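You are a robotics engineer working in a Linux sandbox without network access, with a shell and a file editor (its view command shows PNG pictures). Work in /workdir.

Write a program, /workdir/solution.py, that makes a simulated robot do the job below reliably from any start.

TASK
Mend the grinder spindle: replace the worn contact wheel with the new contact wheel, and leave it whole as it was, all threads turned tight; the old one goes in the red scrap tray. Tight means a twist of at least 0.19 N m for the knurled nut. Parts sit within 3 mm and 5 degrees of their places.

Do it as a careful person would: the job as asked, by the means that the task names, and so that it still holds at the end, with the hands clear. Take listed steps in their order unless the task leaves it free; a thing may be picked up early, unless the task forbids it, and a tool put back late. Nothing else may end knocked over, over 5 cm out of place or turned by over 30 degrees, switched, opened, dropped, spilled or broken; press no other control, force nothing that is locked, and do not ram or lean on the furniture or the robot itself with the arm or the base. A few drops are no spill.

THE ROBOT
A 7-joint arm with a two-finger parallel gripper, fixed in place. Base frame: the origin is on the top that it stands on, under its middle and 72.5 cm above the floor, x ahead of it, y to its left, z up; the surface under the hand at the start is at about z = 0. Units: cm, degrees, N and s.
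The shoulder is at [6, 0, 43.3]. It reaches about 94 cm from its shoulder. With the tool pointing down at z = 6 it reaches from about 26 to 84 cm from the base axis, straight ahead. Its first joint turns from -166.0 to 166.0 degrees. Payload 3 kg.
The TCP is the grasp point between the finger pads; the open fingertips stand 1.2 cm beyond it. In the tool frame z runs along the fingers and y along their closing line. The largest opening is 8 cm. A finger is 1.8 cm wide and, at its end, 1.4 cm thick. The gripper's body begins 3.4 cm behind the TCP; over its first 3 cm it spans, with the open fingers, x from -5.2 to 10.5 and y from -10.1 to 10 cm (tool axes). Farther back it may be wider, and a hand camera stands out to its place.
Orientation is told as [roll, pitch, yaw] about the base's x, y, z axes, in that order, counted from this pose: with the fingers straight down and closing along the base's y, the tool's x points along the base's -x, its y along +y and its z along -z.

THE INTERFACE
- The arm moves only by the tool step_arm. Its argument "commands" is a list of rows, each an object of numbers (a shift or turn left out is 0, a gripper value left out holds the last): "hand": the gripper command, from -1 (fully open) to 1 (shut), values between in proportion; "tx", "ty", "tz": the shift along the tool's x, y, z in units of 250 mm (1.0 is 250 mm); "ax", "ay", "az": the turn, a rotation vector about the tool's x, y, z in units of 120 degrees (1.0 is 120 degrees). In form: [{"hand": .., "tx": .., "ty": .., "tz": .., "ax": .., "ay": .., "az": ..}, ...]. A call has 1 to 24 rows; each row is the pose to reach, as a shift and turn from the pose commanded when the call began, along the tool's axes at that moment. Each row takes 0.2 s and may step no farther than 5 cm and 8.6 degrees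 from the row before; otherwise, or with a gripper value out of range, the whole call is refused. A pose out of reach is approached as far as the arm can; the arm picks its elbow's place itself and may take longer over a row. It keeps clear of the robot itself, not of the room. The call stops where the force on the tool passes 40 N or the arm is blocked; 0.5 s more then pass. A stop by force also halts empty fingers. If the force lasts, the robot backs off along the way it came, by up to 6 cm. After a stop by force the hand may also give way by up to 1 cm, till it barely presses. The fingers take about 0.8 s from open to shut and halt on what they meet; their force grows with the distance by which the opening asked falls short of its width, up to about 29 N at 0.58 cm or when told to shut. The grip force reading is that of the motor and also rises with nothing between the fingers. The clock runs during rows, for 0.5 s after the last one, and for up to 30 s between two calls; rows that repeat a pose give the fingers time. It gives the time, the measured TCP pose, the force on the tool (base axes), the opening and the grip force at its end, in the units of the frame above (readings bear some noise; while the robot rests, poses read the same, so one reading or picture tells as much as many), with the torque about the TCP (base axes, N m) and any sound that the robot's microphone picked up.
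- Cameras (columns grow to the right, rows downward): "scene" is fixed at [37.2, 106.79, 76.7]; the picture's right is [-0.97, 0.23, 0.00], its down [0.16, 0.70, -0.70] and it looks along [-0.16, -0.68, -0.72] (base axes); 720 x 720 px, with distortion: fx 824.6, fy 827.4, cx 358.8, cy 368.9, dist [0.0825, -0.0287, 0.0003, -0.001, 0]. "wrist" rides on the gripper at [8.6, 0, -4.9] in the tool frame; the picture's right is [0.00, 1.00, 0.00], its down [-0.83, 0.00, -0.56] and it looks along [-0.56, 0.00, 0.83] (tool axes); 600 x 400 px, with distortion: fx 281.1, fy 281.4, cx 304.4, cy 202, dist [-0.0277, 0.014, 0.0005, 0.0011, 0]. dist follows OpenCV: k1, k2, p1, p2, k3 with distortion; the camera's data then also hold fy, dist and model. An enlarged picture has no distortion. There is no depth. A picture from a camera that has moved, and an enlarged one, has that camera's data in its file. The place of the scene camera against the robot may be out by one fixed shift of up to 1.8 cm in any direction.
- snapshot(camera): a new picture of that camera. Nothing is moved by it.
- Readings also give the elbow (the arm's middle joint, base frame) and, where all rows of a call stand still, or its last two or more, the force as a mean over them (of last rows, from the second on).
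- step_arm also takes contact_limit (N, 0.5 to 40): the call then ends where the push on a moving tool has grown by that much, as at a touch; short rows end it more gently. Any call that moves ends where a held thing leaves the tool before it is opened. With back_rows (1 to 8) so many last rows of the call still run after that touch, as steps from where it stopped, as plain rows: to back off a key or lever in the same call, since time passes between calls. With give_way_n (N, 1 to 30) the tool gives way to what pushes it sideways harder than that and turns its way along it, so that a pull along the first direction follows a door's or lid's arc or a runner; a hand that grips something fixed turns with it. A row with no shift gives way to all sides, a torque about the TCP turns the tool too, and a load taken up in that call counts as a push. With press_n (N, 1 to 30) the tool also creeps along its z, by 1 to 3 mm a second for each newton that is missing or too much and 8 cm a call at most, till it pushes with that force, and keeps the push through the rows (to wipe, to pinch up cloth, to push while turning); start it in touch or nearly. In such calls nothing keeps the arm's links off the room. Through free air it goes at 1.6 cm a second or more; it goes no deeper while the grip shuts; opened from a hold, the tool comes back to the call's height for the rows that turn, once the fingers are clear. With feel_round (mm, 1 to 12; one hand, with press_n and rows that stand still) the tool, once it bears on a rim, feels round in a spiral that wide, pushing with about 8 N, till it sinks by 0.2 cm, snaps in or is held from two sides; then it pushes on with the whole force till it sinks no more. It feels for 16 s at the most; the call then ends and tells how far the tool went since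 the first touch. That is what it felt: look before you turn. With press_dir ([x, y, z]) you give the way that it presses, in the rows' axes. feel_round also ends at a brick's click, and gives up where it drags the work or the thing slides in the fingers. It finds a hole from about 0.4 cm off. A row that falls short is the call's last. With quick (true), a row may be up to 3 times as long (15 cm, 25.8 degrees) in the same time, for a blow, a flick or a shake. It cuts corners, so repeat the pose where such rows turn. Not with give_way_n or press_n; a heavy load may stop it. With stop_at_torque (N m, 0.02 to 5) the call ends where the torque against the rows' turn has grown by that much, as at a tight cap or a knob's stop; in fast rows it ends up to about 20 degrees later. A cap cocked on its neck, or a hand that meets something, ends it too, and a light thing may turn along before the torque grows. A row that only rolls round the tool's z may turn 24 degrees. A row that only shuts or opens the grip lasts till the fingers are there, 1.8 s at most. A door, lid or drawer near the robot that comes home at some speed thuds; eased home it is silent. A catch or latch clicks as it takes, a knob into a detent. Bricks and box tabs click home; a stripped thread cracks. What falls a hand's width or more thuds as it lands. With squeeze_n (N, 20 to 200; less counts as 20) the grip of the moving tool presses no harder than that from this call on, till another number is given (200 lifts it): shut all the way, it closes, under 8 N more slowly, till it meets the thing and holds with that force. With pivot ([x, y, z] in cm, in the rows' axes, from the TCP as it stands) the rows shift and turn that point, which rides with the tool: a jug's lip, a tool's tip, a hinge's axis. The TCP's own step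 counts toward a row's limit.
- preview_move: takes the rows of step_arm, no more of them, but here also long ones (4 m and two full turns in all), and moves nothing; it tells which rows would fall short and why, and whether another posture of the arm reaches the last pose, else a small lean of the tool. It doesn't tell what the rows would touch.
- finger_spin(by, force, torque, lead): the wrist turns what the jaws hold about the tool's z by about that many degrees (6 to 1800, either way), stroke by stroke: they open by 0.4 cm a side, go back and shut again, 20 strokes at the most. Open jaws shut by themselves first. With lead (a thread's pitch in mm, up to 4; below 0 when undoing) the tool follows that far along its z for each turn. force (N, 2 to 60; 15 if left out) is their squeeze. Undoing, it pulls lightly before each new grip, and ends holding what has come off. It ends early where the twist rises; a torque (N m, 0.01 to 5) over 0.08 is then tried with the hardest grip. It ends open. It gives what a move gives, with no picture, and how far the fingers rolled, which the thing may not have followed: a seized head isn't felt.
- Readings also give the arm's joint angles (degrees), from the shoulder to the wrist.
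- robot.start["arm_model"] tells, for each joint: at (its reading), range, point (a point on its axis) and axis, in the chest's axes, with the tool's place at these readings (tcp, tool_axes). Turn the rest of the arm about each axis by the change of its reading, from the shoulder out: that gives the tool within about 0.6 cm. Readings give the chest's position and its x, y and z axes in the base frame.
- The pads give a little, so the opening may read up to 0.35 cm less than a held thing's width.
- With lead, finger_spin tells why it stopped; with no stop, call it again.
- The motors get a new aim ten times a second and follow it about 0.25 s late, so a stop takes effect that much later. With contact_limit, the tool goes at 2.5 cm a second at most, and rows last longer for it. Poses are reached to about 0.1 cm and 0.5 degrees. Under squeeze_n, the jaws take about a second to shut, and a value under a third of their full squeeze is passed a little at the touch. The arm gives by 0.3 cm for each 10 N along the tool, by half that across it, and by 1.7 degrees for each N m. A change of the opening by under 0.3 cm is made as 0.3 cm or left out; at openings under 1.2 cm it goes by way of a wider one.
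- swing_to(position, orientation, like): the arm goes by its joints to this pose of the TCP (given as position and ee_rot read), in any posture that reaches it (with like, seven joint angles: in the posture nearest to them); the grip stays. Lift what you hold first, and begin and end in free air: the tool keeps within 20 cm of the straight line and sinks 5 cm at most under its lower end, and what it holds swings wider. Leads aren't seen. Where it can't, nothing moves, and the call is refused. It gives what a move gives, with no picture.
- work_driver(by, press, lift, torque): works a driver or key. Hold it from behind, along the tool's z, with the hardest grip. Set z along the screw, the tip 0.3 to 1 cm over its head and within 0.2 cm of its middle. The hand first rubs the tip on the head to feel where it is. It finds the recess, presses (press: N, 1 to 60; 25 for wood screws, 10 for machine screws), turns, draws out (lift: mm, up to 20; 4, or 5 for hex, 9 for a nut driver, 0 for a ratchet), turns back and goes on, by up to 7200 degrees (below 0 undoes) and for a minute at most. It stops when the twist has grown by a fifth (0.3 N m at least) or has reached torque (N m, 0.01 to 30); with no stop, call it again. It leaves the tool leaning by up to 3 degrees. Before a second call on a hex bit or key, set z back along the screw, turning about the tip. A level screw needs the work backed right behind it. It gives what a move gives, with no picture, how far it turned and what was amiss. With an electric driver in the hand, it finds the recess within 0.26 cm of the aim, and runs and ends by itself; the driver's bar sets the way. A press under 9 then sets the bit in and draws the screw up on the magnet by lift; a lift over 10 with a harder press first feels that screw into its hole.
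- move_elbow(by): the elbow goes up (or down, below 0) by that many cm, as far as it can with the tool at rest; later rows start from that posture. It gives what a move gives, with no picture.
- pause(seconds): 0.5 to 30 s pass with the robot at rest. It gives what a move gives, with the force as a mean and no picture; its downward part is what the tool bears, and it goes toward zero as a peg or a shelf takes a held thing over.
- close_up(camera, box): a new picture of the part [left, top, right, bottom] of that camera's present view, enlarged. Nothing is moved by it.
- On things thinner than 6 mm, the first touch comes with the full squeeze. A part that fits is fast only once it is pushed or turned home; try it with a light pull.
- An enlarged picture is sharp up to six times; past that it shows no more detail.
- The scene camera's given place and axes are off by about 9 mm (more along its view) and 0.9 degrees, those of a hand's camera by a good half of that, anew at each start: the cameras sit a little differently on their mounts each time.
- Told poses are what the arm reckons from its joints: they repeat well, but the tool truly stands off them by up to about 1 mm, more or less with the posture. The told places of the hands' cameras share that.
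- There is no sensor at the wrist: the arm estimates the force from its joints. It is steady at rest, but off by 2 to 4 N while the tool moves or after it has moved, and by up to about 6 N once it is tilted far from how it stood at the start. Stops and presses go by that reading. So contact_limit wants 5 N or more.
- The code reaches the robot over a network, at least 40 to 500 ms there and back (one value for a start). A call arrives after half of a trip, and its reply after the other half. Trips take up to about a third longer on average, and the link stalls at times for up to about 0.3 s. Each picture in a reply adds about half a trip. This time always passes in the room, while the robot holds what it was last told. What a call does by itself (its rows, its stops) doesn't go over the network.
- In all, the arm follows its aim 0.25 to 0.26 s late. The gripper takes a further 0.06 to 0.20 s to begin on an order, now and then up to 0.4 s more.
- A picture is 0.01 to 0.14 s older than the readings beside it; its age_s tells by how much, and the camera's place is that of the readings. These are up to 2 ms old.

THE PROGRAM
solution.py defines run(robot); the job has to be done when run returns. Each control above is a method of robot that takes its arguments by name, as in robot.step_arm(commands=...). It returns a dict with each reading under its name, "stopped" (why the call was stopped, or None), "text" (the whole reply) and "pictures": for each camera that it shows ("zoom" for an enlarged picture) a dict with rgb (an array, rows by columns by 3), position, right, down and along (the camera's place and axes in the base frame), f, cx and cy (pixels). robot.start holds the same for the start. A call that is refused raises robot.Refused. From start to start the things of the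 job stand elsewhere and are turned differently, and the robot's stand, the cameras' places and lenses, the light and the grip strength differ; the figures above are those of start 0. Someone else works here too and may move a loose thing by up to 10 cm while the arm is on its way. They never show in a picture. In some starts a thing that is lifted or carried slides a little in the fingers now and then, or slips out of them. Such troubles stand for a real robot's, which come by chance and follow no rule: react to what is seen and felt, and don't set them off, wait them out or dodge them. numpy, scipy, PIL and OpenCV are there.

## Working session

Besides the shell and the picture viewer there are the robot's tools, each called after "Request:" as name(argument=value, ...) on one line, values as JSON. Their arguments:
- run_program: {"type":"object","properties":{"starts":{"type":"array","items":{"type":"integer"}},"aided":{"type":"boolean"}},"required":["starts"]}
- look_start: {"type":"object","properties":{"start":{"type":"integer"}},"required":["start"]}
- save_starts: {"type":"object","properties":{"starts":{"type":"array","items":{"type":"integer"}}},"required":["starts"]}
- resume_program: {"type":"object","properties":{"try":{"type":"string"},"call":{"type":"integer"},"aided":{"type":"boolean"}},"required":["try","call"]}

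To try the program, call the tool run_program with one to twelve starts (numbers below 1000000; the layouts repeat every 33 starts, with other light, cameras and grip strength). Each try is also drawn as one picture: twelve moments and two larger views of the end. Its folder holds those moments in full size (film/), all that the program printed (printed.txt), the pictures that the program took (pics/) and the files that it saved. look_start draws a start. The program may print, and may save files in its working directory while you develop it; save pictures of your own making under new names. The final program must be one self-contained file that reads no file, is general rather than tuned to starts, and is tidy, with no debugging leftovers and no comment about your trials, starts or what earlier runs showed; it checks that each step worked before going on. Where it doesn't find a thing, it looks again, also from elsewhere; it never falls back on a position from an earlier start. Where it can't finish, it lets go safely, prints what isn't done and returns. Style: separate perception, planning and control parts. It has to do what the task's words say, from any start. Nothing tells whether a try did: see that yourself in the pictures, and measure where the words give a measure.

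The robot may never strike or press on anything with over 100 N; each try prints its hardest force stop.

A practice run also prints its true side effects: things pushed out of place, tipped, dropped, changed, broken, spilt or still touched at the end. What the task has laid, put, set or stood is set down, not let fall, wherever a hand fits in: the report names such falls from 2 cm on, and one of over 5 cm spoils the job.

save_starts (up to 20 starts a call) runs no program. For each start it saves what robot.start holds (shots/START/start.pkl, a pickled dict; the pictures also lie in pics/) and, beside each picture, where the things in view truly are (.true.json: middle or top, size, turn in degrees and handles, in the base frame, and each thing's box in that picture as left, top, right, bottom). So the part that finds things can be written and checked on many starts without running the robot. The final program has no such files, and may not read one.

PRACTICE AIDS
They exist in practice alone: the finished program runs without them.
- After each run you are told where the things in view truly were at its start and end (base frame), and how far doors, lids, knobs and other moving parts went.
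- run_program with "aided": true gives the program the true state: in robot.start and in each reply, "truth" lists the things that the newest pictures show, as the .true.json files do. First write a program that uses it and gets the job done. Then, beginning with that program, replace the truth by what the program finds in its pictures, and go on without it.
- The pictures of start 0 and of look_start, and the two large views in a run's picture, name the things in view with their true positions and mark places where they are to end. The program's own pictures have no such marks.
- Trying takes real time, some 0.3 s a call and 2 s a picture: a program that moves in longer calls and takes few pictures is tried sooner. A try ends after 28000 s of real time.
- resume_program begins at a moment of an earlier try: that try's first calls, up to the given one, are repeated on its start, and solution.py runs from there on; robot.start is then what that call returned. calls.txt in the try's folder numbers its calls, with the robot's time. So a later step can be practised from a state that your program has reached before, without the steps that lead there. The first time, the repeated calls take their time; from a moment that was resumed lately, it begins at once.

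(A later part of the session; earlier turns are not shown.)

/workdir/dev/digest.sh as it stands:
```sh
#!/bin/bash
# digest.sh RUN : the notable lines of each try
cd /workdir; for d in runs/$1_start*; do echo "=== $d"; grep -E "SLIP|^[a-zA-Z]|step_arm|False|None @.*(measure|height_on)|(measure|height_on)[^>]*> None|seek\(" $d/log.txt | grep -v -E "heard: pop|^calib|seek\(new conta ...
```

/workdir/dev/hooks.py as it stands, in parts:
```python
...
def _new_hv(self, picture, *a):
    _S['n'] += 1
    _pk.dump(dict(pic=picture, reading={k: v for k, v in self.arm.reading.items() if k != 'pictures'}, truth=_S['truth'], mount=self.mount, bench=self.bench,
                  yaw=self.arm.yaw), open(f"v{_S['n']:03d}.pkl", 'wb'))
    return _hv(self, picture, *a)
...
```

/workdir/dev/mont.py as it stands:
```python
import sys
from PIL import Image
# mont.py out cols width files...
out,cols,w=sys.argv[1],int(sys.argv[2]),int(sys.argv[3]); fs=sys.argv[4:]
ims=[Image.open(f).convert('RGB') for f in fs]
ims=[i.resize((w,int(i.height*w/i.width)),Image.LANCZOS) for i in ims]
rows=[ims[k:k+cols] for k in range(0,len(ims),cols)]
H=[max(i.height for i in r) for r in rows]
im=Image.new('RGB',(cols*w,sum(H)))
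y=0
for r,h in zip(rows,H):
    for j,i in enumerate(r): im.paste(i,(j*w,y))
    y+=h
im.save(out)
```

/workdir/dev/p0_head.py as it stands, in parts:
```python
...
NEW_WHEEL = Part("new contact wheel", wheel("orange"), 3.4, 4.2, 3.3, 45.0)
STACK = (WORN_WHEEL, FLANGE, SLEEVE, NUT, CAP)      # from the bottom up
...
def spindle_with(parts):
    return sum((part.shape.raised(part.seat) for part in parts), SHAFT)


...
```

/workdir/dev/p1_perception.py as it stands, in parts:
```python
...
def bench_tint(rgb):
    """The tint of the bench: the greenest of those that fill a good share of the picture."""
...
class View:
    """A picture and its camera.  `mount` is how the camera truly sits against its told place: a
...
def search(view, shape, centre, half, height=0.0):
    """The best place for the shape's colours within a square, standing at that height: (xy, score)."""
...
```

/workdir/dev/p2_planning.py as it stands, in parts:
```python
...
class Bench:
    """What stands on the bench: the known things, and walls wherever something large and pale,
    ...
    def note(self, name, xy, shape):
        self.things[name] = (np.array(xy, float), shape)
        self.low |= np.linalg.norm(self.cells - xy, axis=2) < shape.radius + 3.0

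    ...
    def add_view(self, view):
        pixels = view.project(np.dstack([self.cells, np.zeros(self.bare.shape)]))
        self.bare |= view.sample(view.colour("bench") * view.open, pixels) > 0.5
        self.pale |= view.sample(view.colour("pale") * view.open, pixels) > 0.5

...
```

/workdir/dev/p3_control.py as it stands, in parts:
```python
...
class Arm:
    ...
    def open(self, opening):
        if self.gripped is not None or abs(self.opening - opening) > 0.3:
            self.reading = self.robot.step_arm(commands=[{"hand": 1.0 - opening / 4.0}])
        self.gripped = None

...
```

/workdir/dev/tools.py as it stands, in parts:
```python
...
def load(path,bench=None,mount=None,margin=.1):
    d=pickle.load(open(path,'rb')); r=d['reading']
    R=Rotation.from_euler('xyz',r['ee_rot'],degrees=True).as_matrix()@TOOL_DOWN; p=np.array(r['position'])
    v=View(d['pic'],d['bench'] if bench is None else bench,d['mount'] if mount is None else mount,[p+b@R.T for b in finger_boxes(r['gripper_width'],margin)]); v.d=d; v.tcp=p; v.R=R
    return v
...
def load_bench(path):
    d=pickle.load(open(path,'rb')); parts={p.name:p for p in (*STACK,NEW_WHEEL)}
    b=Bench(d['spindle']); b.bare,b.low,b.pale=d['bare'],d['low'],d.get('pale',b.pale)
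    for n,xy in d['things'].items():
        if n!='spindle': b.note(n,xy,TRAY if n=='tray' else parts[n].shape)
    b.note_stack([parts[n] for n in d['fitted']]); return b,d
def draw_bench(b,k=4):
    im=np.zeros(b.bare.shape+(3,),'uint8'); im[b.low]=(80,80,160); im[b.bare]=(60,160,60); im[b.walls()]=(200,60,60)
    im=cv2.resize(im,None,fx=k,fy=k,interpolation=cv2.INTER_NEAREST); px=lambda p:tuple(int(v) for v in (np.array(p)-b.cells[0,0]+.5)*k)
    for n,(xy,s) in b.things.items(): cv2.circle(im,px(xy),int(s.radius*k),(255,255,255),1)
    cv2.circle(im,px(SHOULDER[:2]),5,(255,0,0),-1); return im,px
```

Request:
run_program(starts=[18,27,2,11,12,14,15,16,17,19,20,22], aided=true)

```text
start 18: the program ran to its end; ended at 773 s after 310 calls; force stops 0; side effects: none; picture: runs/034_start18/film.png
truly, at the start (base frame, cm): new contact wheel middle [28.2, -8.6, 2.0], turned 92.0 degrees; clamp flange middle [21.2, -25.0, 8.0], turned 90.0 degrees; spacer sleeve middle [21.2, -25.0, 9.3], turned 90.0 degrees; knurled nut middle [21.2, -25.0, 10.9], turned 90.0 degrees; thread cap middle [21.2, -25.0, 13.1], turned 90.0 degrees; worn contact wheel middle [21.2, -25.0, 5.4], turned 90.0 degrees; red scrap tray top [18.2, -55.0, 0.4], turned 90.0 degrees
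truly, at the end (base frame, cm): new contact wheel middle [21.2, -25.0, 5.4], turned 35.0 degrees; clamp flange middle [21.2, -25.0, 8.0], turned 90.0 degrees; spacer sleeve middle [21.2, -25.0, 9.3], turned 79.0 degrees; knurled nut middle [21.2, -25.0, 10.9], turned -115.0 degrees; thread cap middle [21.2, -25.0, 13.1], turned 90.0 degrees; worn contact wheel middle [18.1, -55.0, 2.4], turned 141.0 degrees; red scrap tray top [18.2, -55.0, 0.4], turned 90.0 degrees; leaflet middle [-5.9, -39.5, 13.3], turned 91.0 degrees; red scrap tray middle [18.2, -55.0, 1.5], turned 90.0 degrees

start 27: the program ran to its end; ended at 784 s after 305 calls; force stops 1, the hardest at 40 N; side effects: none; picture: runs/034_start27/film.png
truly, at the start (base frame, cm): new contact wheel middle [11.1, -28.0, 2.0], turned 57.0 degrees; clamp flange middle [11.2, -45.0, 8.0], turned 90.0 degrees; spacer sleeve middle [11.2, -45.0, 9.3], turned 90.0 degrees; knurled nut middle [11.2, -45.0, 10.9], turned 90.0 degrees; thread cap middle [11.2, -45.0, 13.1], turned 90.0 degrees; worn contact wheel middle [11.2, -45.0, 5.4], turned 90.0 degrees; red scrap tray top [8.2, -75.0, 0.4], turned 90.0 degrees
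truly, at the end (base frame, cm): new contact wheel middle [11.2, -45.0, 5.4], turned 24.0 degrees; clamp flange middle [11.2, -45.0, 8.0], turned 90.0 degrees; spacer sleeve middle [11.2, -45.0, 9.3], turned 89.0 degrees; knurled nut middle [11.2, -45.0, 10.9], turned 43.0 degrees; thread cap middle [11.2, -45.0, 13.1], turned 89.0 degrees; worn contact wheel middle [7.7, -75.5, 2.4], turned -126.0 degrees; red scrap tray top [8.2, -75.0, 0.4], turned 90.0 degrees; leaflet middle [-17.3, -56.9, 13.3], turned 104.0 degrees; red scrap tray middle [8.2, -75.0, 1.5], turned 90.0 degrees

start 2: the program ran to its end; ended at 821 s after 322 calls; force stops 0; side effects: none; picture: runs/034_start2/film.png
truly, at the start (base frame, cm): new contact wheel middle [31.1, -6.3, 2.0], turned 107.0 degrees; clamp flange middle [39.7, -23.9, 8.0], turned 135.0 degrees; spacer sleeve middle [39.7, -23.9, 9.3], turned 135.0 degrees; knurled nut middle [39.7, -23.9, 10.9], turned 135.0 degrees; thread cap middle [39.7, -23.9, 13.1], turned 135.0 degrees; worn contact wheel middle [39.7, -23.9, 5.4], turned 135.0 degrees; red scrap tray top [58.8, -47.2, 0.4], turned 135.0 degrees; leaflet middle [13.0, -41.4, 13.3], turned 122.0 degrees
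truly, at the end (base frame, cm): new contact wheel middle [39.7, -23.9, 5.4], turned 96.0 degrees; clamp flange middle [39.7, -23.9, 8.0], turned 133.0 degrees; spacer sleeve middle [39.8, -23.9, 9.3], turned 135.0 degrees; knurled nut middle [39.7, -23.9, 10.9], turned -52.0 degrees; thread cap middle [39.7, -23.9, 13.1], turned 135.0 degrees; worn contact wheel middle [58.9, -47.3, 2.4], turned -102.0 degrees; red scrap tray top [58.8, -47.2, 0.4], turned 135.0 degrees; leaflet middle [13.0, -41.4, 13.3], turned 122.0 degrees; red scrap tray middle [58.8, -47.2, 1.5], turned 135.0 degrees

start 11: the program ran to its end; ended at 869 s after 352 calls; force stops 0; side effects: none; picture: runs/034_start11/film.png
truly, at the start (base frame, cm): new contact wheel middle [37.9, 2.9, 2.0], turned -13.0 degrees; clamp flange middle [46.8, -16.8, 8.0], turned 135.0 degrees; spacer sleeve middle [46.8, -16.8, 9.3], turned 135.0 degrees; knurled nut middle [46.8, -16.8, 10.9], turned 135.0 degrees; thread cap middle [46.8, -16.8, 13.1], turned 135.0 degrees; worn contact wheel middle [46.8, -16.8, 5.4], turned 135.0 degrees; red scrap tray top [65.9, -40.2, 0.4], turned 135.0 degrees
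truly, at the end (base frame, cm): new contact wheel middle [46.8, -16.8, 5.4], turned -31.0 degrees; clamp flange middle [46.8, -16.8, 8.0], turned 143.0 degrees; spacer sleeve middle [46.8, -16.9, 9.3], turned 136.0 degrees; knurled nut middle [46.8, -16.8, 10.9], turned -168.0 degrees; thread cap middle [46.8, -16.8, 13.1], turned 136.0 degrees; worn contact wheel middle [65.7, -40.1, 2.4], turned -107.0 degrees; red scrap tray top [65.9, -40.2, 0.4], turned 135.0 degrees; leaflet middle [21.0, -33.1, 13.3], turned 140.0 degrees; red scrap tray middle [65.9, -40.2, 1.5], turned 135.0 degrees

start 12: the program ran to its end; ended at 787 s after 320 calls; force stops 0; side effects: none; picture: runs/034_start12/film.png
truly, at the start (base frame, cm): new contact wheel middle [25.5, 12.3, 2.0], turned -167.0 degrees; clamp flange middle [45.0, 11.2, 8.0], turned 180.0 degrees; spacer sleeve middle [45.0, 11.2, 9.3], turned 180.0 degrees; knurled nut middle [45.0, 11.2, 10.9], turned 180.0 degrees; thread cap middle [45.0, 11.2, 13.1], turned 180.0 degrees; worn contact wheel middle [45.0, 11.2, 5.4], turned 180.0 degrees; red scrap tray top [75.0, 8.2, 0.4], turned 180.0 degrees
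truly, at the end (base frame, cm): new contact wheel middle [45.0, 11.2, 5.4], turned 176.0 degrees; clamp flange middle [45.0, 11.2, 8.0], turned -179.0 degrees; spacer sleeve middle [45.0, 11.2, 9.3], turned -179.0 degrees; knurled nut middle [45.0, 11.2, 10.9], turned -179.0 degrees; thread cap middle [45.0, 11.2, 13.1], turned -180.0 degrees; worn contact wheel middle [75.0, 8.3, 2.4], turned -69.0 degrees; red scrap tray top [75.0, 8.2, 0.4], turned 180.0 degrees; leaflet middle [61.4, -14.4, 13.3], turned 177.0 degrees; red scrap tray middle [75.0, 8.2, 1.5], turned 180.0 degrees

start 14: the program ran to its end; ended at 783 s after 319 calls; force stops 0; side effects: none; picture: runs/034_start14/film.png
truly, at the start (base frame, cm): new contact wheel middle [22.0, 13.3, 2.0], turned -163.0 degrees; clamp flange middle [41.6, 22.1, 8.0], turned -135.0 degrees; spacer sleeve middle [41.6, 22.1, 9.3], turned -135.0 degrees; knurled nut middle [41.6, 22.1, 10.9], turned -135.0 degrees; thread cap middle [41.6, 22.1, 13.1], turned -135.0 degrees; worn contact wheel middle [41.6, 22.1, 5.4], turned -135.0 degrees; red scrap tray top [64.9, 41.2, 0.4], turned -135.0 degrees
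truly, at the end (base frame, cm): new contact wheel middle [41.5, 22.1, 5.4], turned -133.0 degrees; clamp flange middle [41.6, 22.1, 8.0], turned -73.0 degrees; spacer sleeve middle [41.5, 22.1, 9.3], turned -156.0 degrees; knurled nut middle [41.6, 22.1, 10.9], turned 48.0 degrees; thread cap middle [41.6, 22.1, 13.1], turned -135.0 degrees; worn contact wheel middle [64.7, 41.2, 2.4], turned 0.0 degrees; red scrap tray top [64.9, 41.2, 0.4], turned -135.0 degrees; leaflet middle [55.4, 0.8, 13.3], turned -139.0 degrees; red scrap tray middle [64.9, 41.2, 1.5], turned -135.0 degrees

start 15: the program ran to its end; ended at 517 s after 211 calls; force stops 0; side effects: none; picture: runs/034_start15/film.png
truly, at the start (base frame, cm): new contact wheel middle [33.9, 1.3, 2.0], turned -131.0 degrees; clamp flange middle [41.6, 22.1, 8.0], turned -135.0 degrees; spacer sleeve middle [41.6, 22.1, 9.3], turned -135.0 degrees; knurled nut middle [41.6, 22.1, 10.9], turned -135.0 degrees; thread cap middle [41.6, 22.1, 13.1], turned -135.0 degrees; worn contact wheel middle [41.6, 22.1, 5.4], turned -135.0 degrees; red scrap tray top [64.9, 41.2, 0.4], turned -135.0 degrees; leaflet middle [71.1, 1.2, 13.3], turned -140.0 degrees
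truly, at the end (base frame, cm): new contact wheel middle [41.6, 22.0, 5.4], turned -141.0 degrees; clamp flange middle [41.6, -21.9, 0.6], turned -38.0 degrees; spacer sleeve middle [33.6, 44.0, 0.7], turned -108.0 degrees; knurled nut middle [27.6, 35.9, 0.8], turned 84.0 degrees; thread cap middle [41.6, 38.0, 1.0], turned -120.0 degrees; worn contact wheel middle [65.2, 41.1, 2.4], turned -1.0 degrees; red scrap tray top [64.9, 41.2, 0.4], turned -135.0 degrees; leaflet middle [71.1, 1.2, 13.3], turned -140.0 degrees

start 16: the program ran to its end; ended at 840 s after 315 calls; force stops 0; side effects: none; picture: runs/034_start16/film.png
truly, at the start (base frame, cm): new contact wheel middle [26.9, 7.7, 2.0], turned -112.0 degrees; clamp flange middle [34.5, 29.1, 8.0], turned -135.0 degrees; spacer sleeve middle [34.5, 29.1, 9.3], turned -135.0 degrees; knurled nut middle [34.5, 29.1, 10.9], turned -135.0 degrees; thread cap middle [34.5, 29.1, 13.1], turned -135.0 degrees; worn contact wheel middle [34.5, 29.1, 5.4], turned -135.0 degrees; red scrap tray top [57.8, 48.2, 0.4], turned -135.0 degrees; leaflet middle [64.9, 9.9, 13.3], turned -137.0 degrees
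truly, at the end (base frame, cm): new contact wheel middle [34.5, 29.1, 5.4], turned -95.0 degrees; clamp flange middle [34.5, 29.1, 8.0], turned -124.0 degrees; spacer sleeve middle [34.5, 29.1, 9.3], turned -135.0 degrees; knurled nut middle [34.5, 29.1, 10.9], turned -150.0 degrees; thread cap middle [34.5, 29.1, 13.1], turned -135.0 degrees; worn contact wheel middle [57.7, 48.2, 2.4], turned -8.0 degrees; red scrap tray top [57.8, 48.2, 0.4], turned -135.0 degrees; red scrap tray middle [57.8, 48.2, 1.5], turned -135.0 degrees; leaflet middle [64.9, 9.9, 13.3], turned -137.0 degrees

start 17: the program ran to its end; ended at 732 s after 303 calls; force stops 0; side effects: none; picture: runs/034_start17/film.png
truly, at the start (base frame, cm): new contact wheel middle [28.0, 6.1, 2.0], turned 169.0 degrees; clamp flange middle [36.2, -13.3, 8.0], turned 135.0 degrees; spacer sleeve middle [36.2, -13.3, 9.3], turned 135.0 degrees; knurled nut middle [36.2, -13.3, 10.9], turned 135.0 degrees; thread cap middle [36.2, -13.3, 13.1], turned 135.0 degrees; worn contact wheel middle [36.2, -13.3, 5.4], turned 135.0 degrees; red scrap tray top [55.3, -36.6, 0.4], turned 135.0 degrees
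truly, at the end (base frame, cm): new contact wheel middle [36.2, -13.3, 5.4], turned 119.0 degrees; clamp flange middle [36.2, -13.3, 8.0], turned 138.0 degrees; spacer sleeve middle [36.2, -13.2, 9.3], turned 136.0 degrees; knurled nut middle [36.2, -13.3, 10.9], turned -40.0 degrees; thread cap middle [36.2, -13.3, 13.1], turned 135.0 degrees; worn contact wheel middle [55.3, -36.4, 2.4], turned -148.0 degrees; red scrap tray top [55.3, -36.6, 0.4], turned 135.0 degrees; red scrap tray middle [55.3, -36.6, 1.5], turned 135.0 degrees; leaflet middle [19.5, -47.6, 13.3], turned 128.0 degrees

start 19: the program ran to its end; ended at 850 s after 336 calls; force stops 0; side effects: none; picture: runs/034_start19/film.png
truly, at the start (base frame, cm): new contact wheel middle [24.7, -5.5, 2.0], turned 112.0 degrees; clamp flange middle [43.3, -13.3, 8.0], turned 135.0 degrees; spacer sleeve middle [43.3, -13.3, 9.3], turned 135.0 degrees; knurled nut middle [43.3, -13.3, 10.9], turned 135.0 degrees; thread cap middle [43.3, -13.3, 13.1], turned 135.0 degrees; worn contact wheel middle [43.3, -13.3, 5.4], turned 135.0 degrees; red scrap tray top [62.4, -36.6, 0.4], turned 135.0 degrees; leaflet middle [25.0, -37.9, 13.3], turned 141.0 degrees
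truly, at the end (base frame, cm): new contact wheel middle [43.2, -13.3, 5.4], turned 79.0 degrees; clamp flange middle [43.3, -13.3, 8.0], turned 135.0 degrees; spacer sleeve middle [43.3, -13.3, 9.3], turned 135.0 degrees; knurled nut middle [43.3, -13.3, 10.9], turned -6.0 degrees; thread cap middle [43.3, -13.3, 13.1], turned 135.0 degrees; worn contact wheel middle [62.5, -36.6, 2.4], turned -118.0 degrees; red scrap tray top [62.4, -36.6, 0.4], turned 135.0 degrees; leaflet middle [25.0, -37.9, 13.3], turned 141.0 degrees; red scrap tray middle [62.4, -36.6, 1.5], turned 135.0 degrees

start 20: the program ran to its end; ended at 838 s after 310 calls; force stops 0; side effects: none; picture: runs/034_start20/film.png
truly, at the start (base frame, cm): new contact wheel middle [28.2, 11.4, 2.0], turned -180.0 degrees; clamp flange middle [45.0, 16.2, 8.0], turned 180.0 degrees; spacer sleeve middle [45.0, 16.2, 9.3], turned 180.0 degrees; knurled nut middle [45.0, 16.2, 10.9], turned 180.0 degrees; thread cap middle [45.0, 16.2, 13.1], turned 180.0 degrees; worn contact wheel middle [45.0, 16.2, 5.4], turned 180.0 degrees; red scrap tray top [75.0, 13.2, 0.4], turned 180.0 degrees; leaflet middle [40.0, -16.4, 13.3], turned -173.0 degrees; red scrap tray middle [75.0, 13.2, 1.5], turned 180.0 degrees
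truly, at the end (base frame, cm): new contact wheel middle [45.0, 16.2, 5.4], turned 145.0 degrees; clamp flange middle [45.0, 16.2, 8.0], turned -180.0 degrees; spacer sleeve middle [45.0, 16.2, 9.3], turned -179.0 degrees; knurled nut middle [45.0, 16.2, 10.9], turned 6.0 degrees; thread cap middle [45.0, 16.2, 13.1], turned 180.0 degrees; worn contact wheel middle [75.1, 13.2, 2.4], turned -62.0 degrees; red scrap tray top [75.0, 13.2, 0.4], turned 180.0 degrees; leaflet middle [40.0, -16.4, 13.3], turned -173.0 degrees; red scrap tray middle [75.0, 13.2, 1.5], turned 180.0 degrees

start 22: the program ran to its end; ended at 771 s after 317 calls; force stops 0; side effects: none; picture: runs/034_start22/film.png
truly, at the start (base frame, cm): new contact wheel middle [26.4, 8.0, 2.0], turned -118.0 degrees; clamp flange middle [34.5, 29.1, 8.0], turned -135.0 degrees; spacer sleeve middle [34.5, 29.1, 9.3], turned -135.0 degrees; knurled nut middle [34.5, 29.1, 10.9], turned -135.0 degrees; thread cap middle [34.5, 29.1, 13.1], turned -135.0 degrees; worn contact wheel middle [34.5, 29.1, 5.4], turned -135.0 degrees; red scrap tray top [57.8, 48.2, 0.4], turned -135.0 degrees; leaflet middle [60.7, 6.7, 13.3], turned -147.0 degrees; red scrap tray middle [57.8, 48.2, 1.5], turned -135.0 degrees
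truly, at the end (base frame, cm): new contact wheel middle [34.5, 29.1, 5.4], turned -164.0 degrees; clamp flange middle [34.5, 29.1, 8.0], turned -136.0 degrees; spacer sleeve middle [34.5, 29.1, 9.3], turned 156.0 degrees; knurled nut middle [34.5, 29.1, 10.9], turned -121.0 degrees; thread cap middle [34.5, 29.1, 13.1], turned -134.0 degrees; worn contact wheel middle [57.9, 48.2, 2.4], turned -8.0 degrees; red scrap tray top [57.8, 48.2, 0.4], turned -135.0 degrees; leaflet middle [60.7, 6.7, 13.3], turned -147.0 degrees; red scrap tray middle [57.8, 48.2, 1.5], turned -135.0 degrees
```

```bash
cd /workdir; dev/digest.sh 034 200 14; tail -25 runs/034_start15/log.txt | cut -c1-200
```

```text
=== runs/034_start11
   [SLIP 593.6 [53.14, -6.53, 6.54] r=12.1 ]
knurled nut: it slipped out of the fingers
 602.9 seek(knurled nut) -> [53.95 -5.1 ] @[53.12 -6.6  34.02] w6.44 q0.95 v37 TRUE [54.0, -5.1] z0.0 tilt 0
=== runs/034_start12
   [step_arm 778.2 [45.04, 11.19, 13.47] F[-4.8, -2.5, 15.6] w2.3 roll None  ['heard: snap']]
=== runs/034_start14
   [SLIP 266.5 [31.49, 37.91, 4.11] r=18.8 ]
knurled nut: it slipped out of the fingers
 275.3 seek(knurled nut) -> [32.42 36.42] @[31.54 37.93 33.97] w6.41 q0.97 v14 TRUE [32.5, 36.7] z0.0 tilt 0
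   [SLIP 395.8 [22.04, 13.28, 6.08] r=21.4 ]
new contact wheel: it slipped out of the fingers
 404.6 seek(new contact wheel) -> [22.   13.05] @[35.23 24.21 33.99] w6.44 q0.96 v27 TRUE [22.1, 13.3] z0.0 tilt 0
   [SLIP 496.9 [38.17, 42.56, 4.35] r=20.8 ]
spacer sleeve: it slipped out of the fingers
 505.7 seek(spacer sleeve) -> [37.99 46.25] @[38.19 42.56 34.01] w5.4 q1.00 v35 TRUE [38.1, 46.5] z0.0 tilt 0
=== runs/034_start15
   [step_arm 358.4 [41.89, -21.95, 4.23] F[3.3, -2.0, 0.4] w4.96 roll None  ['out of reach, approached as far as the arm can: row 2 (row 2: joint 5 at its end (1 is at the shoulder); short by 0.0 cm a
clamp flange: the arm did not get there (out of reach)
   [step_arm 507.1 [42.01, -21.73, 17.75] F[-2.5, 2.6, 4.8] w7.96 roll None stopped in row 16: the arm was blocked; the commanded pose is now the  ]
clamp flange: the arm did not get there (stopped in row 16: the arm was blocked; the commanded pose is now the measured one)
   [step_arm 510.1 [41.85, -21.48, 29.03] F[-1.8, 1.6, 5.1] w7.34 roll None stopped in row 6: the arm was blocked (hand on something outside); the ]
 510.1 seek(clamp flange) !! the arm did not get there (stopped in row 6: the arm was blocked (hand on something outside); the commanded pose is now the measured one)
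clamp flange: the arm did not get there (stopped in row 6: the arm was blocked (hand on something outside); the commanded pose is now the measured one)
   [step_arm 511.3 [41.3, -21.07, 29.54] F[-2.2, 1.4, 3.4] w7.34 roll None stopped in row 3: the arm was blocked; the commanded pose is now the m ]
 511.3 seek(clamp flange) !! the arm did not get there (stopped in row 3: the arm was blocked; the commanded pose is now the measured one)
clamp flange: the arm did not get there (stopped in row 3: the arm was blocked; the commanded pose is now the measured one)
   [step_arm 512.4 [41.06, -20.73, 29.9] F[-1.6, 1.8, 3.6] w7.34 roll None stopped in row 3: the arm was blocked; the commanded pose is now the m ]
 512.4 seek(clamp flange) !! the arm did not get there (stopped in row 3: the arm was blocked; the commanded pose is now the measured one)
clamp flange: the arm did not get there (stopped in row 3: the arm was blocked; the commanded pose is now the measured one)
   [step_arm 513.7 [40.59, -20.23, 30.53] F[-0.1, 2.8, 4.4] w7.34 roll None stopped in row 3: the arm was blocked (hand on something outside); the ]
=== runs/034_start16
   [step_arm 829.9 [34.5, 29.15, 13.46] F[-3.2, -3.8, 17.0] w2.32 roll None  ['heard: snap']]
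=== runs/034_start17
   [step_arm 724.3 [36.23, -13.28, 13.39] F[1.1, -0.1, 9.3] w2.3 roll None  ['heard: snap']]
=== runs/034_start18
   [step_arm 464.6 [21.23, -25.11, 9.1] F[-1.3, 1.3, 3.5] w5.11 roll None stopped in row 2: it sank and bears again, or is held from two sides;  ]
   [step_arm 765.0 [21.19, -24.97, 13.45] F[0.6, 0.5, 8.8] w2.31 roll None  ['heard: snap']]
=== runs/034_start19
=== runs/034_start2
   [step_arm 464.9 [39.69, -23.78, 6.67] F[-1.6, -1.9, -6.3] w4.12 roll None stopped in row 2: it sank and bears again, or is held from two sides;  ]
=== runs/034_start20
   [step_arm 465.6 [44.99, 16.22, 6.67] F[0.0, 1.9, -4.5] w4.18 roll None stopped in row 2: it sank and bears again, or is held from two sides;  ]
   [step_arm 826.1 [45.08, 16.23, 13.45] F[-5.4, -0.3, 11.9] w2.31 roll None  ['heard: snap']]
=== runs/034_start22
 476.1 measure(spacer sleeve,[20.62 45.3 ]) -> None @[20.65 45.3   6.05] w7.99 q1.00 v33 TRUE [12.7, 42.0] z0.0 tilt 0
 476.1 seek(spacer sleeve,(.)) -> [12.66 42.  ] @[20.65 45.3   6.05] w7.99 q1.00 v34 TRUE [12.7, 42.0] z0.0 tilt 0
   [step_arm 762.3 [34.52, 29.13, 13.5] F[-2.5, -5.5, 15.2] w2.34 roll None  ['heard: snap']]
=== runs/034_start27
   [step_arm 463.7 [11.14, -44.98, 6.68] F[3.3, 0.7, -3.7] w4.08 roll None stopped in row 2: it sank and bears again, or is held from two sides;  ]
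 500.9 height_on_spindle(new contact wheel,3.40) -> 3.47 @[41.77 22.01 17.76] w6.36 q0.95 v30 TRUE [41.6, 22.0] z3.4 tilt 0
--- install_flange at call 200
   [step_arm 507.1 [42.01, -21.73, 17.75] F[-2.5, 2.6, 4.8] w7.96 roll None stopped in row 16: the arm was blocked; the commanded pose is now the  ]
clamp flange: the arm did not get there (stopped in row 16: the arm was blocked; the commanded pose is now the measured one)
   [step_arm 510.1 [41.85, -21.48, 29.03] F[-1.8, 1.6, 5.1] w7.34 roll None stopped in row 6: the arm was blocked (hand on something outside); the ]
 510.1 seek(clamp flange) !! the arm did not get there (stopped in row 6: the arm was blocked (hand on something outside); the commanded pose is now the measured one)
 510.1 recover(clamp flange) !! the arm did not get there (stopped in row 6: the arm was blocked (hand on something outside); the commanded pose is now the measured one)
clamp flange: the arm did not get there (stopped in row 6: the arm was blocked (hand on something outside); the commanded pose is now the measured one)
   [step_arm 511.3 [41.3, -21.07, 29.54] F[-2.2, 1.4, 3.4] w7.34 roll None stopped in row 3: the arm was blocked; the commanded pose is now the m ]
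 511.3 seek(clamp flange) !! the arm did not get there (stopped in row 3: the arm was blocked; the commanded pose is now the measured one)
 511.3 recover(clamp flange) !! the arm did not get there (stopped in row 3: the arm was blocked; the commanded pose is now the measured one)
clamp flange: the arm did not get there (stopped in row 3: the arm was blocked; the commanded pose is now the measured one)
   [step_arm 512.4 [41.06, -20.73, 29.9] F[-1.6, 1.8, 3.6] w7.34 roll None stopped in row 3: the arm was blocked; the commanded pose is now the m ]
 512.4 seek(clamp flange) !! the arm did not get there (stopped in row 3: the arm was blocked; the commanded pose is now the measured one)
 512.4 recover(clamp flange) !! the arm did not get there (stopped in row 3: the arm was blocked; the commanded pose is now the measured one)
clamp flange: the arm did not get there (stopped in row 3: the arm was blocked; the commanded pose is now the measured one)
   [step_arm 513.7 [40.59, -20.23, 30.53] F[-0.1, 2.8, 4.4] w7.34 roll None stopped in row 3: the arm was blocked (hand on something outside); the ]
 513.7 seek(clamp flange) !! the arm did not get there (stopped in row 3: the arm was blocked (hand on something outside); the commanded pose is now the measured one)
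 513.7 recover(clamp flange) !! the arm did not get there (stopped in row 3: the arm was blocked (hand on something outside); the commanded pose is now the measured one)
clamp flange: the arm did not get there (stopped in row 3: the arm was blocked (hand on something outside); the commanded pose is now the measured one)
   [step_arm 514.8 [40.06, -19.85, 31.06] F[-1.0, 2.3, 4.4] w7.34 roll None stopped in row 1: the arm was blocked (hand on something outside); the ]
 514.8 seek(clamp flange) !! the arm did not get there (stopped in row 1: the arm was blocked (hand on something outside); the commanded pose is now the measured one)
 514.8 recover(clamp flange) !! the arm did not get there (stopped in row 1: the arm was blocked (hand on something outside); the commanded pose is now the measured one)
clamp flange: the arm did not get there (stopped in row 1: the arm was blocked (hand on something outside); the commanded pose is now the measured one)
Not finished: the clamp flange could not be handled.
```

```bash
cd /workdir; head -42 runs/034_start15/log.txt | cut -c1-260; cat > /tmp/t.py <<'E'
exec(open('dev/tools.py').read())
b,d=load_bench('runs/034_start15/state_remove_flange.st')
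im,px=draw_bench(b,5); cv2.imwrite('/tmp/b.png',im[...,::-1])
E
python3 /tmp/t.py; python3 dev/mont.py /tmp/a.png 3 640 /tmp/b.png runs/034_start15/film/0[789]_*.png runs/034_start15/film/1[01]_*.png
```

```text
   4.0 find_spindle() -> ([41.64 21.76],.) @[40.   22.89 34.01] w7.99 q0.00 v1
calib rot [ 0.15 -0.02  0.06] shift [0.11 0.24 1.53] foot [41.69 22.03  0.07] agree 0.96 n 4
  38.0 seek(new contact wheel,(.,.,.,.,.)) -> [33.97  1.14] @[41.61 21.73 18.58] w7.99 q0.96 v9 TRUE [33.9, 1.3] z0.0 tilt 0
   tray [64.19 40.03] v 9 [[64.9, 41.2, 0.4]]
  38.0 seek_tray((.,.,.,.,.)) -> [64.19 40.03] @[41.61 21.73 18.58] w7.99 q0.96 v9
--- remove_cap at call 29
  43.8 height_on_spindle(thread cap,12.10) -> 12.17 @[41.67 22.05 17.81] w7.99 q0.98 v10 TRUE [41.6, 22.1] z12.1 tilt 0
   [step_arm 52.5 [41.62, 22.08, 15.44] F[1.3, 0.7, 0.3] w2.31 roll None  ['heard: pop']]
  59.7 is_bare([41.69 38.03],thread cap) -> True @[41.65 38.08  4.11] w2.31 q0.98 v11
  59.7 held_pose(thread cap) -> ([ 0.05 -0.07 -1.32],0.02) @[41.65 38.08  4.11] w2.31 q0.97 v12 TRUE [41.6, 38.1] z2.6 tilt 0
   [touch [41.73, 38.12, 1.5] F[1.0, -0.4, 0.9] ]
  68.7 set_down(thread cap,0.00) -> [41.78 38.05] @[41.59 38.01 17.76] w4.59 q0.97 v12
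--- remove_nut at call 51
  73.9 height_on_spindle(knurled nut,10.08) -> 10.15 @[41.68 22.04 17.78] w4.59 q0.97 v13 TRUE [41.6, 22.1] z10.1 tilt 0
   [finger_spin 270.1 [41.63, 22.06, 12.85] F[-1.1, -0.1, -0.4] w4.05 roll -720.0 it has come off its thread and is still held ]
 285.7 is_bare([27.69 36.03],knurled nut) -> True @[27.66 35.99  4.13] w4.05 q0.97 v14
 285.7 held_pose(knurled nut) -> ([ 0.06 -0.02 -1.14],0.14) @[27.66 35.99  4.13] w4.05 q0.89 v15 TRUE [27.6, 36.0] z2.9 tilt 0
 294.2 set_down(knurled nut,0.00) -> [27.72 35.94] @[27.66 35.92 17.82] w6.43 q0.89 v15
--- remove_sleeve at call 80
 299.7 height_on_spindle(spacer sleeve,8.60) -> 8.71 @[41.69 22.05 17.76] w6.43 q1.00 v16 TRUE [41.6, 22.1] z8.6 tilt 0
 320.4 is_bare([33.69 44.03],spacer sleeve) -> True @[33.65 44.09  4.03] w3.06 q1.00 v17
 320.4 held_pose(spacer sleeve) -> ([ 0.09 -0.09 -1.26],-0.64) @[33.65 44.09  4.03] w3.06 q0.97 v18 TRUE [33.6, 44.0] z2.6 tilt 1
   [touch [33.71, 44.08, 1.43] F[-0.6, -0.3, 1.5] ]
 329.0 set_down(spacer sleeve,0.00) -> [33.8  43.99] @[33.65 43.97 17.77] w5.37 q0.97 v18
--- remove_flange at call 104
 334.8 height_on_spindle(clamp flange,7.40) -> 7.50 @[41.69 22.06 17.81] w5.37 q0.97 v19 TRUE [41.6, 22.1] z7.4 tilt 0
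   [step_arm 358.4 [41.89, -21.95, 4.23] F[3.3, -2.0, 0.4] w4.96 roll None  ['out of reach, approached as far as the arm can: row 2 (row 2: joint 5 at its end (1 is at the shoulder); short by 0.0 cm and 5.0 degrees)']]
clamp flange: the arm did not get there (out of reach)
 363.2 is_bare([ 41.69 -21.97],clamp flange) -> True @[ 41.64 -22.01   4.3 ] w4.96 q0.97 v20
 363.2 held_pose(clamp flange) -> ([ 0.02  0.05 -1.5 ],-0.67) @[ 41.64 -22.01   4.3 ] w4.96 q0.96 v21 TRUE [41.6, -22.0] z2.7 tilt 0
   [touch [41.68, -21.97, 1.59] F[3.8, -3.8, 0.9] ]
 372.2 set_down(clamp flange,0.00) -> [ 41.7  -21.92] @[ 43.13 -22.87  17.81] w7.38 q0.96 v21
 372.2 recover(clamp flange) -> None @[ 43.13 -22.87  17.81] w7.38 q0.96 v21
--- scrap_worn at call 132
   tray [65.19 41.03] v 22 [[64.9, 41.2, 0.4]]
 382.2 seek_tray((.)) -> [65.19 41.03] @[52.14 31.7  34.1 ] w7.38 q0.96 v22
 388.5 height_on_spindle(worn contact wheel,3.40) -> 3.45 @[41.66 22.04 17.78] w7.38 q0.98 v23 TRUE [41.6, 22.1] z3.4 tilt 0
   tray [65.44 41.28] v 24 [[64.9, 41.2, 0.4]]
 414.2 held_pose(worn contact wheel) -> ([ 0.06 -0.05 -3.25],0.31) @[65.17 41.06  7.23] w4.08 q0.99 v25 TRUE [65.2, 41.0] z3.8 tilt 0
   [touch [65.23, 41.05, 3.77] F[2.6, -1.9, 0.3] ]
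 425.1 set_down(worn contact wheel,0.40) -> [65.29 41.  ] @[65.16 41.02 17.82] w6.36 q0.99 v25
   tray [65.44 41.28] v 26 [[64.9, 41.2, 0.4]]
```

View /tmp/a.png

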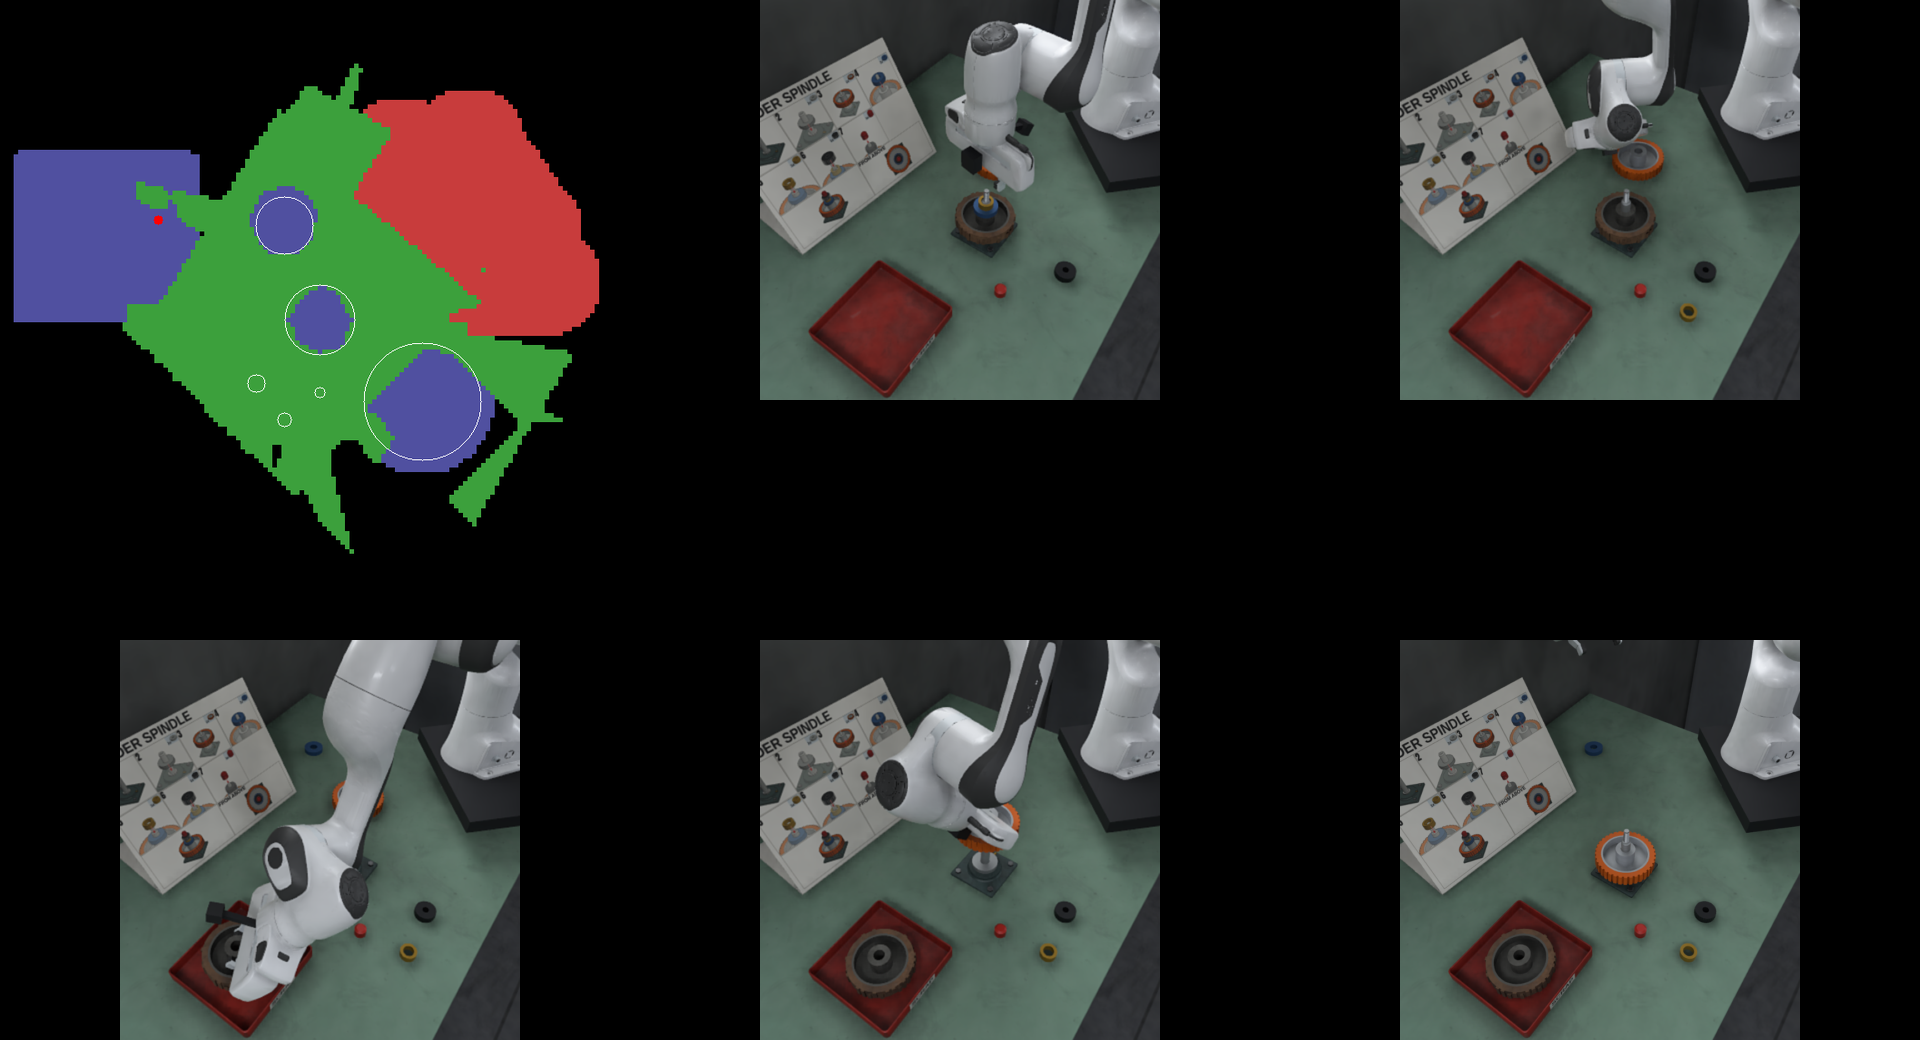

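```bash
cd /workdir; cat > /tmp/t.py <<'E'
exec(open('dev/tools.py').read())
ims=[]
for s in range(33):
    d=pickle.load(open(f'shots/{s}/start.pkl','rb')); pic=d['pictures']['scene']
    th={}
    for f in glob.glob(f'shots/{s}/pics/*.true.json'):
        for t in json.load(open(f))['things']: th[t['name']]=t
    sp=np.array(th['worn contact wheel']['centre'][:2])
    v=View(pic,bench_tint(pic['rgb'])); xy,score=search(v,spindle_with(STACK),sp,8)
    v.origin=v.origin+np.r_[sp-xy,0]
    b=Bench(sp); b.add_view(v); b.pale[:]=False
    nw=th.get('new contact wheel')
    if nw: b.note('w',nw['centre'][:2],NEW_WHEEL.shape)
    im,px=draw_bench(b,2); cv2.putText(im,f'{s} {score:.2f} {np.linalg.norm(sp-xy):.1f}',(3,14),0,.5,(255,255,255)); ims.append(im)
while len(ims)%7: ims.append(ims[0]*0)
cv2.imwrite('/tmp/a.png',np.vstack([np.hstack(ims[k:k+7]) for k in range(0,len(ims),7)])[...,::-1])
E
python3 /tmp/t.py
```

```text
(no output)
```

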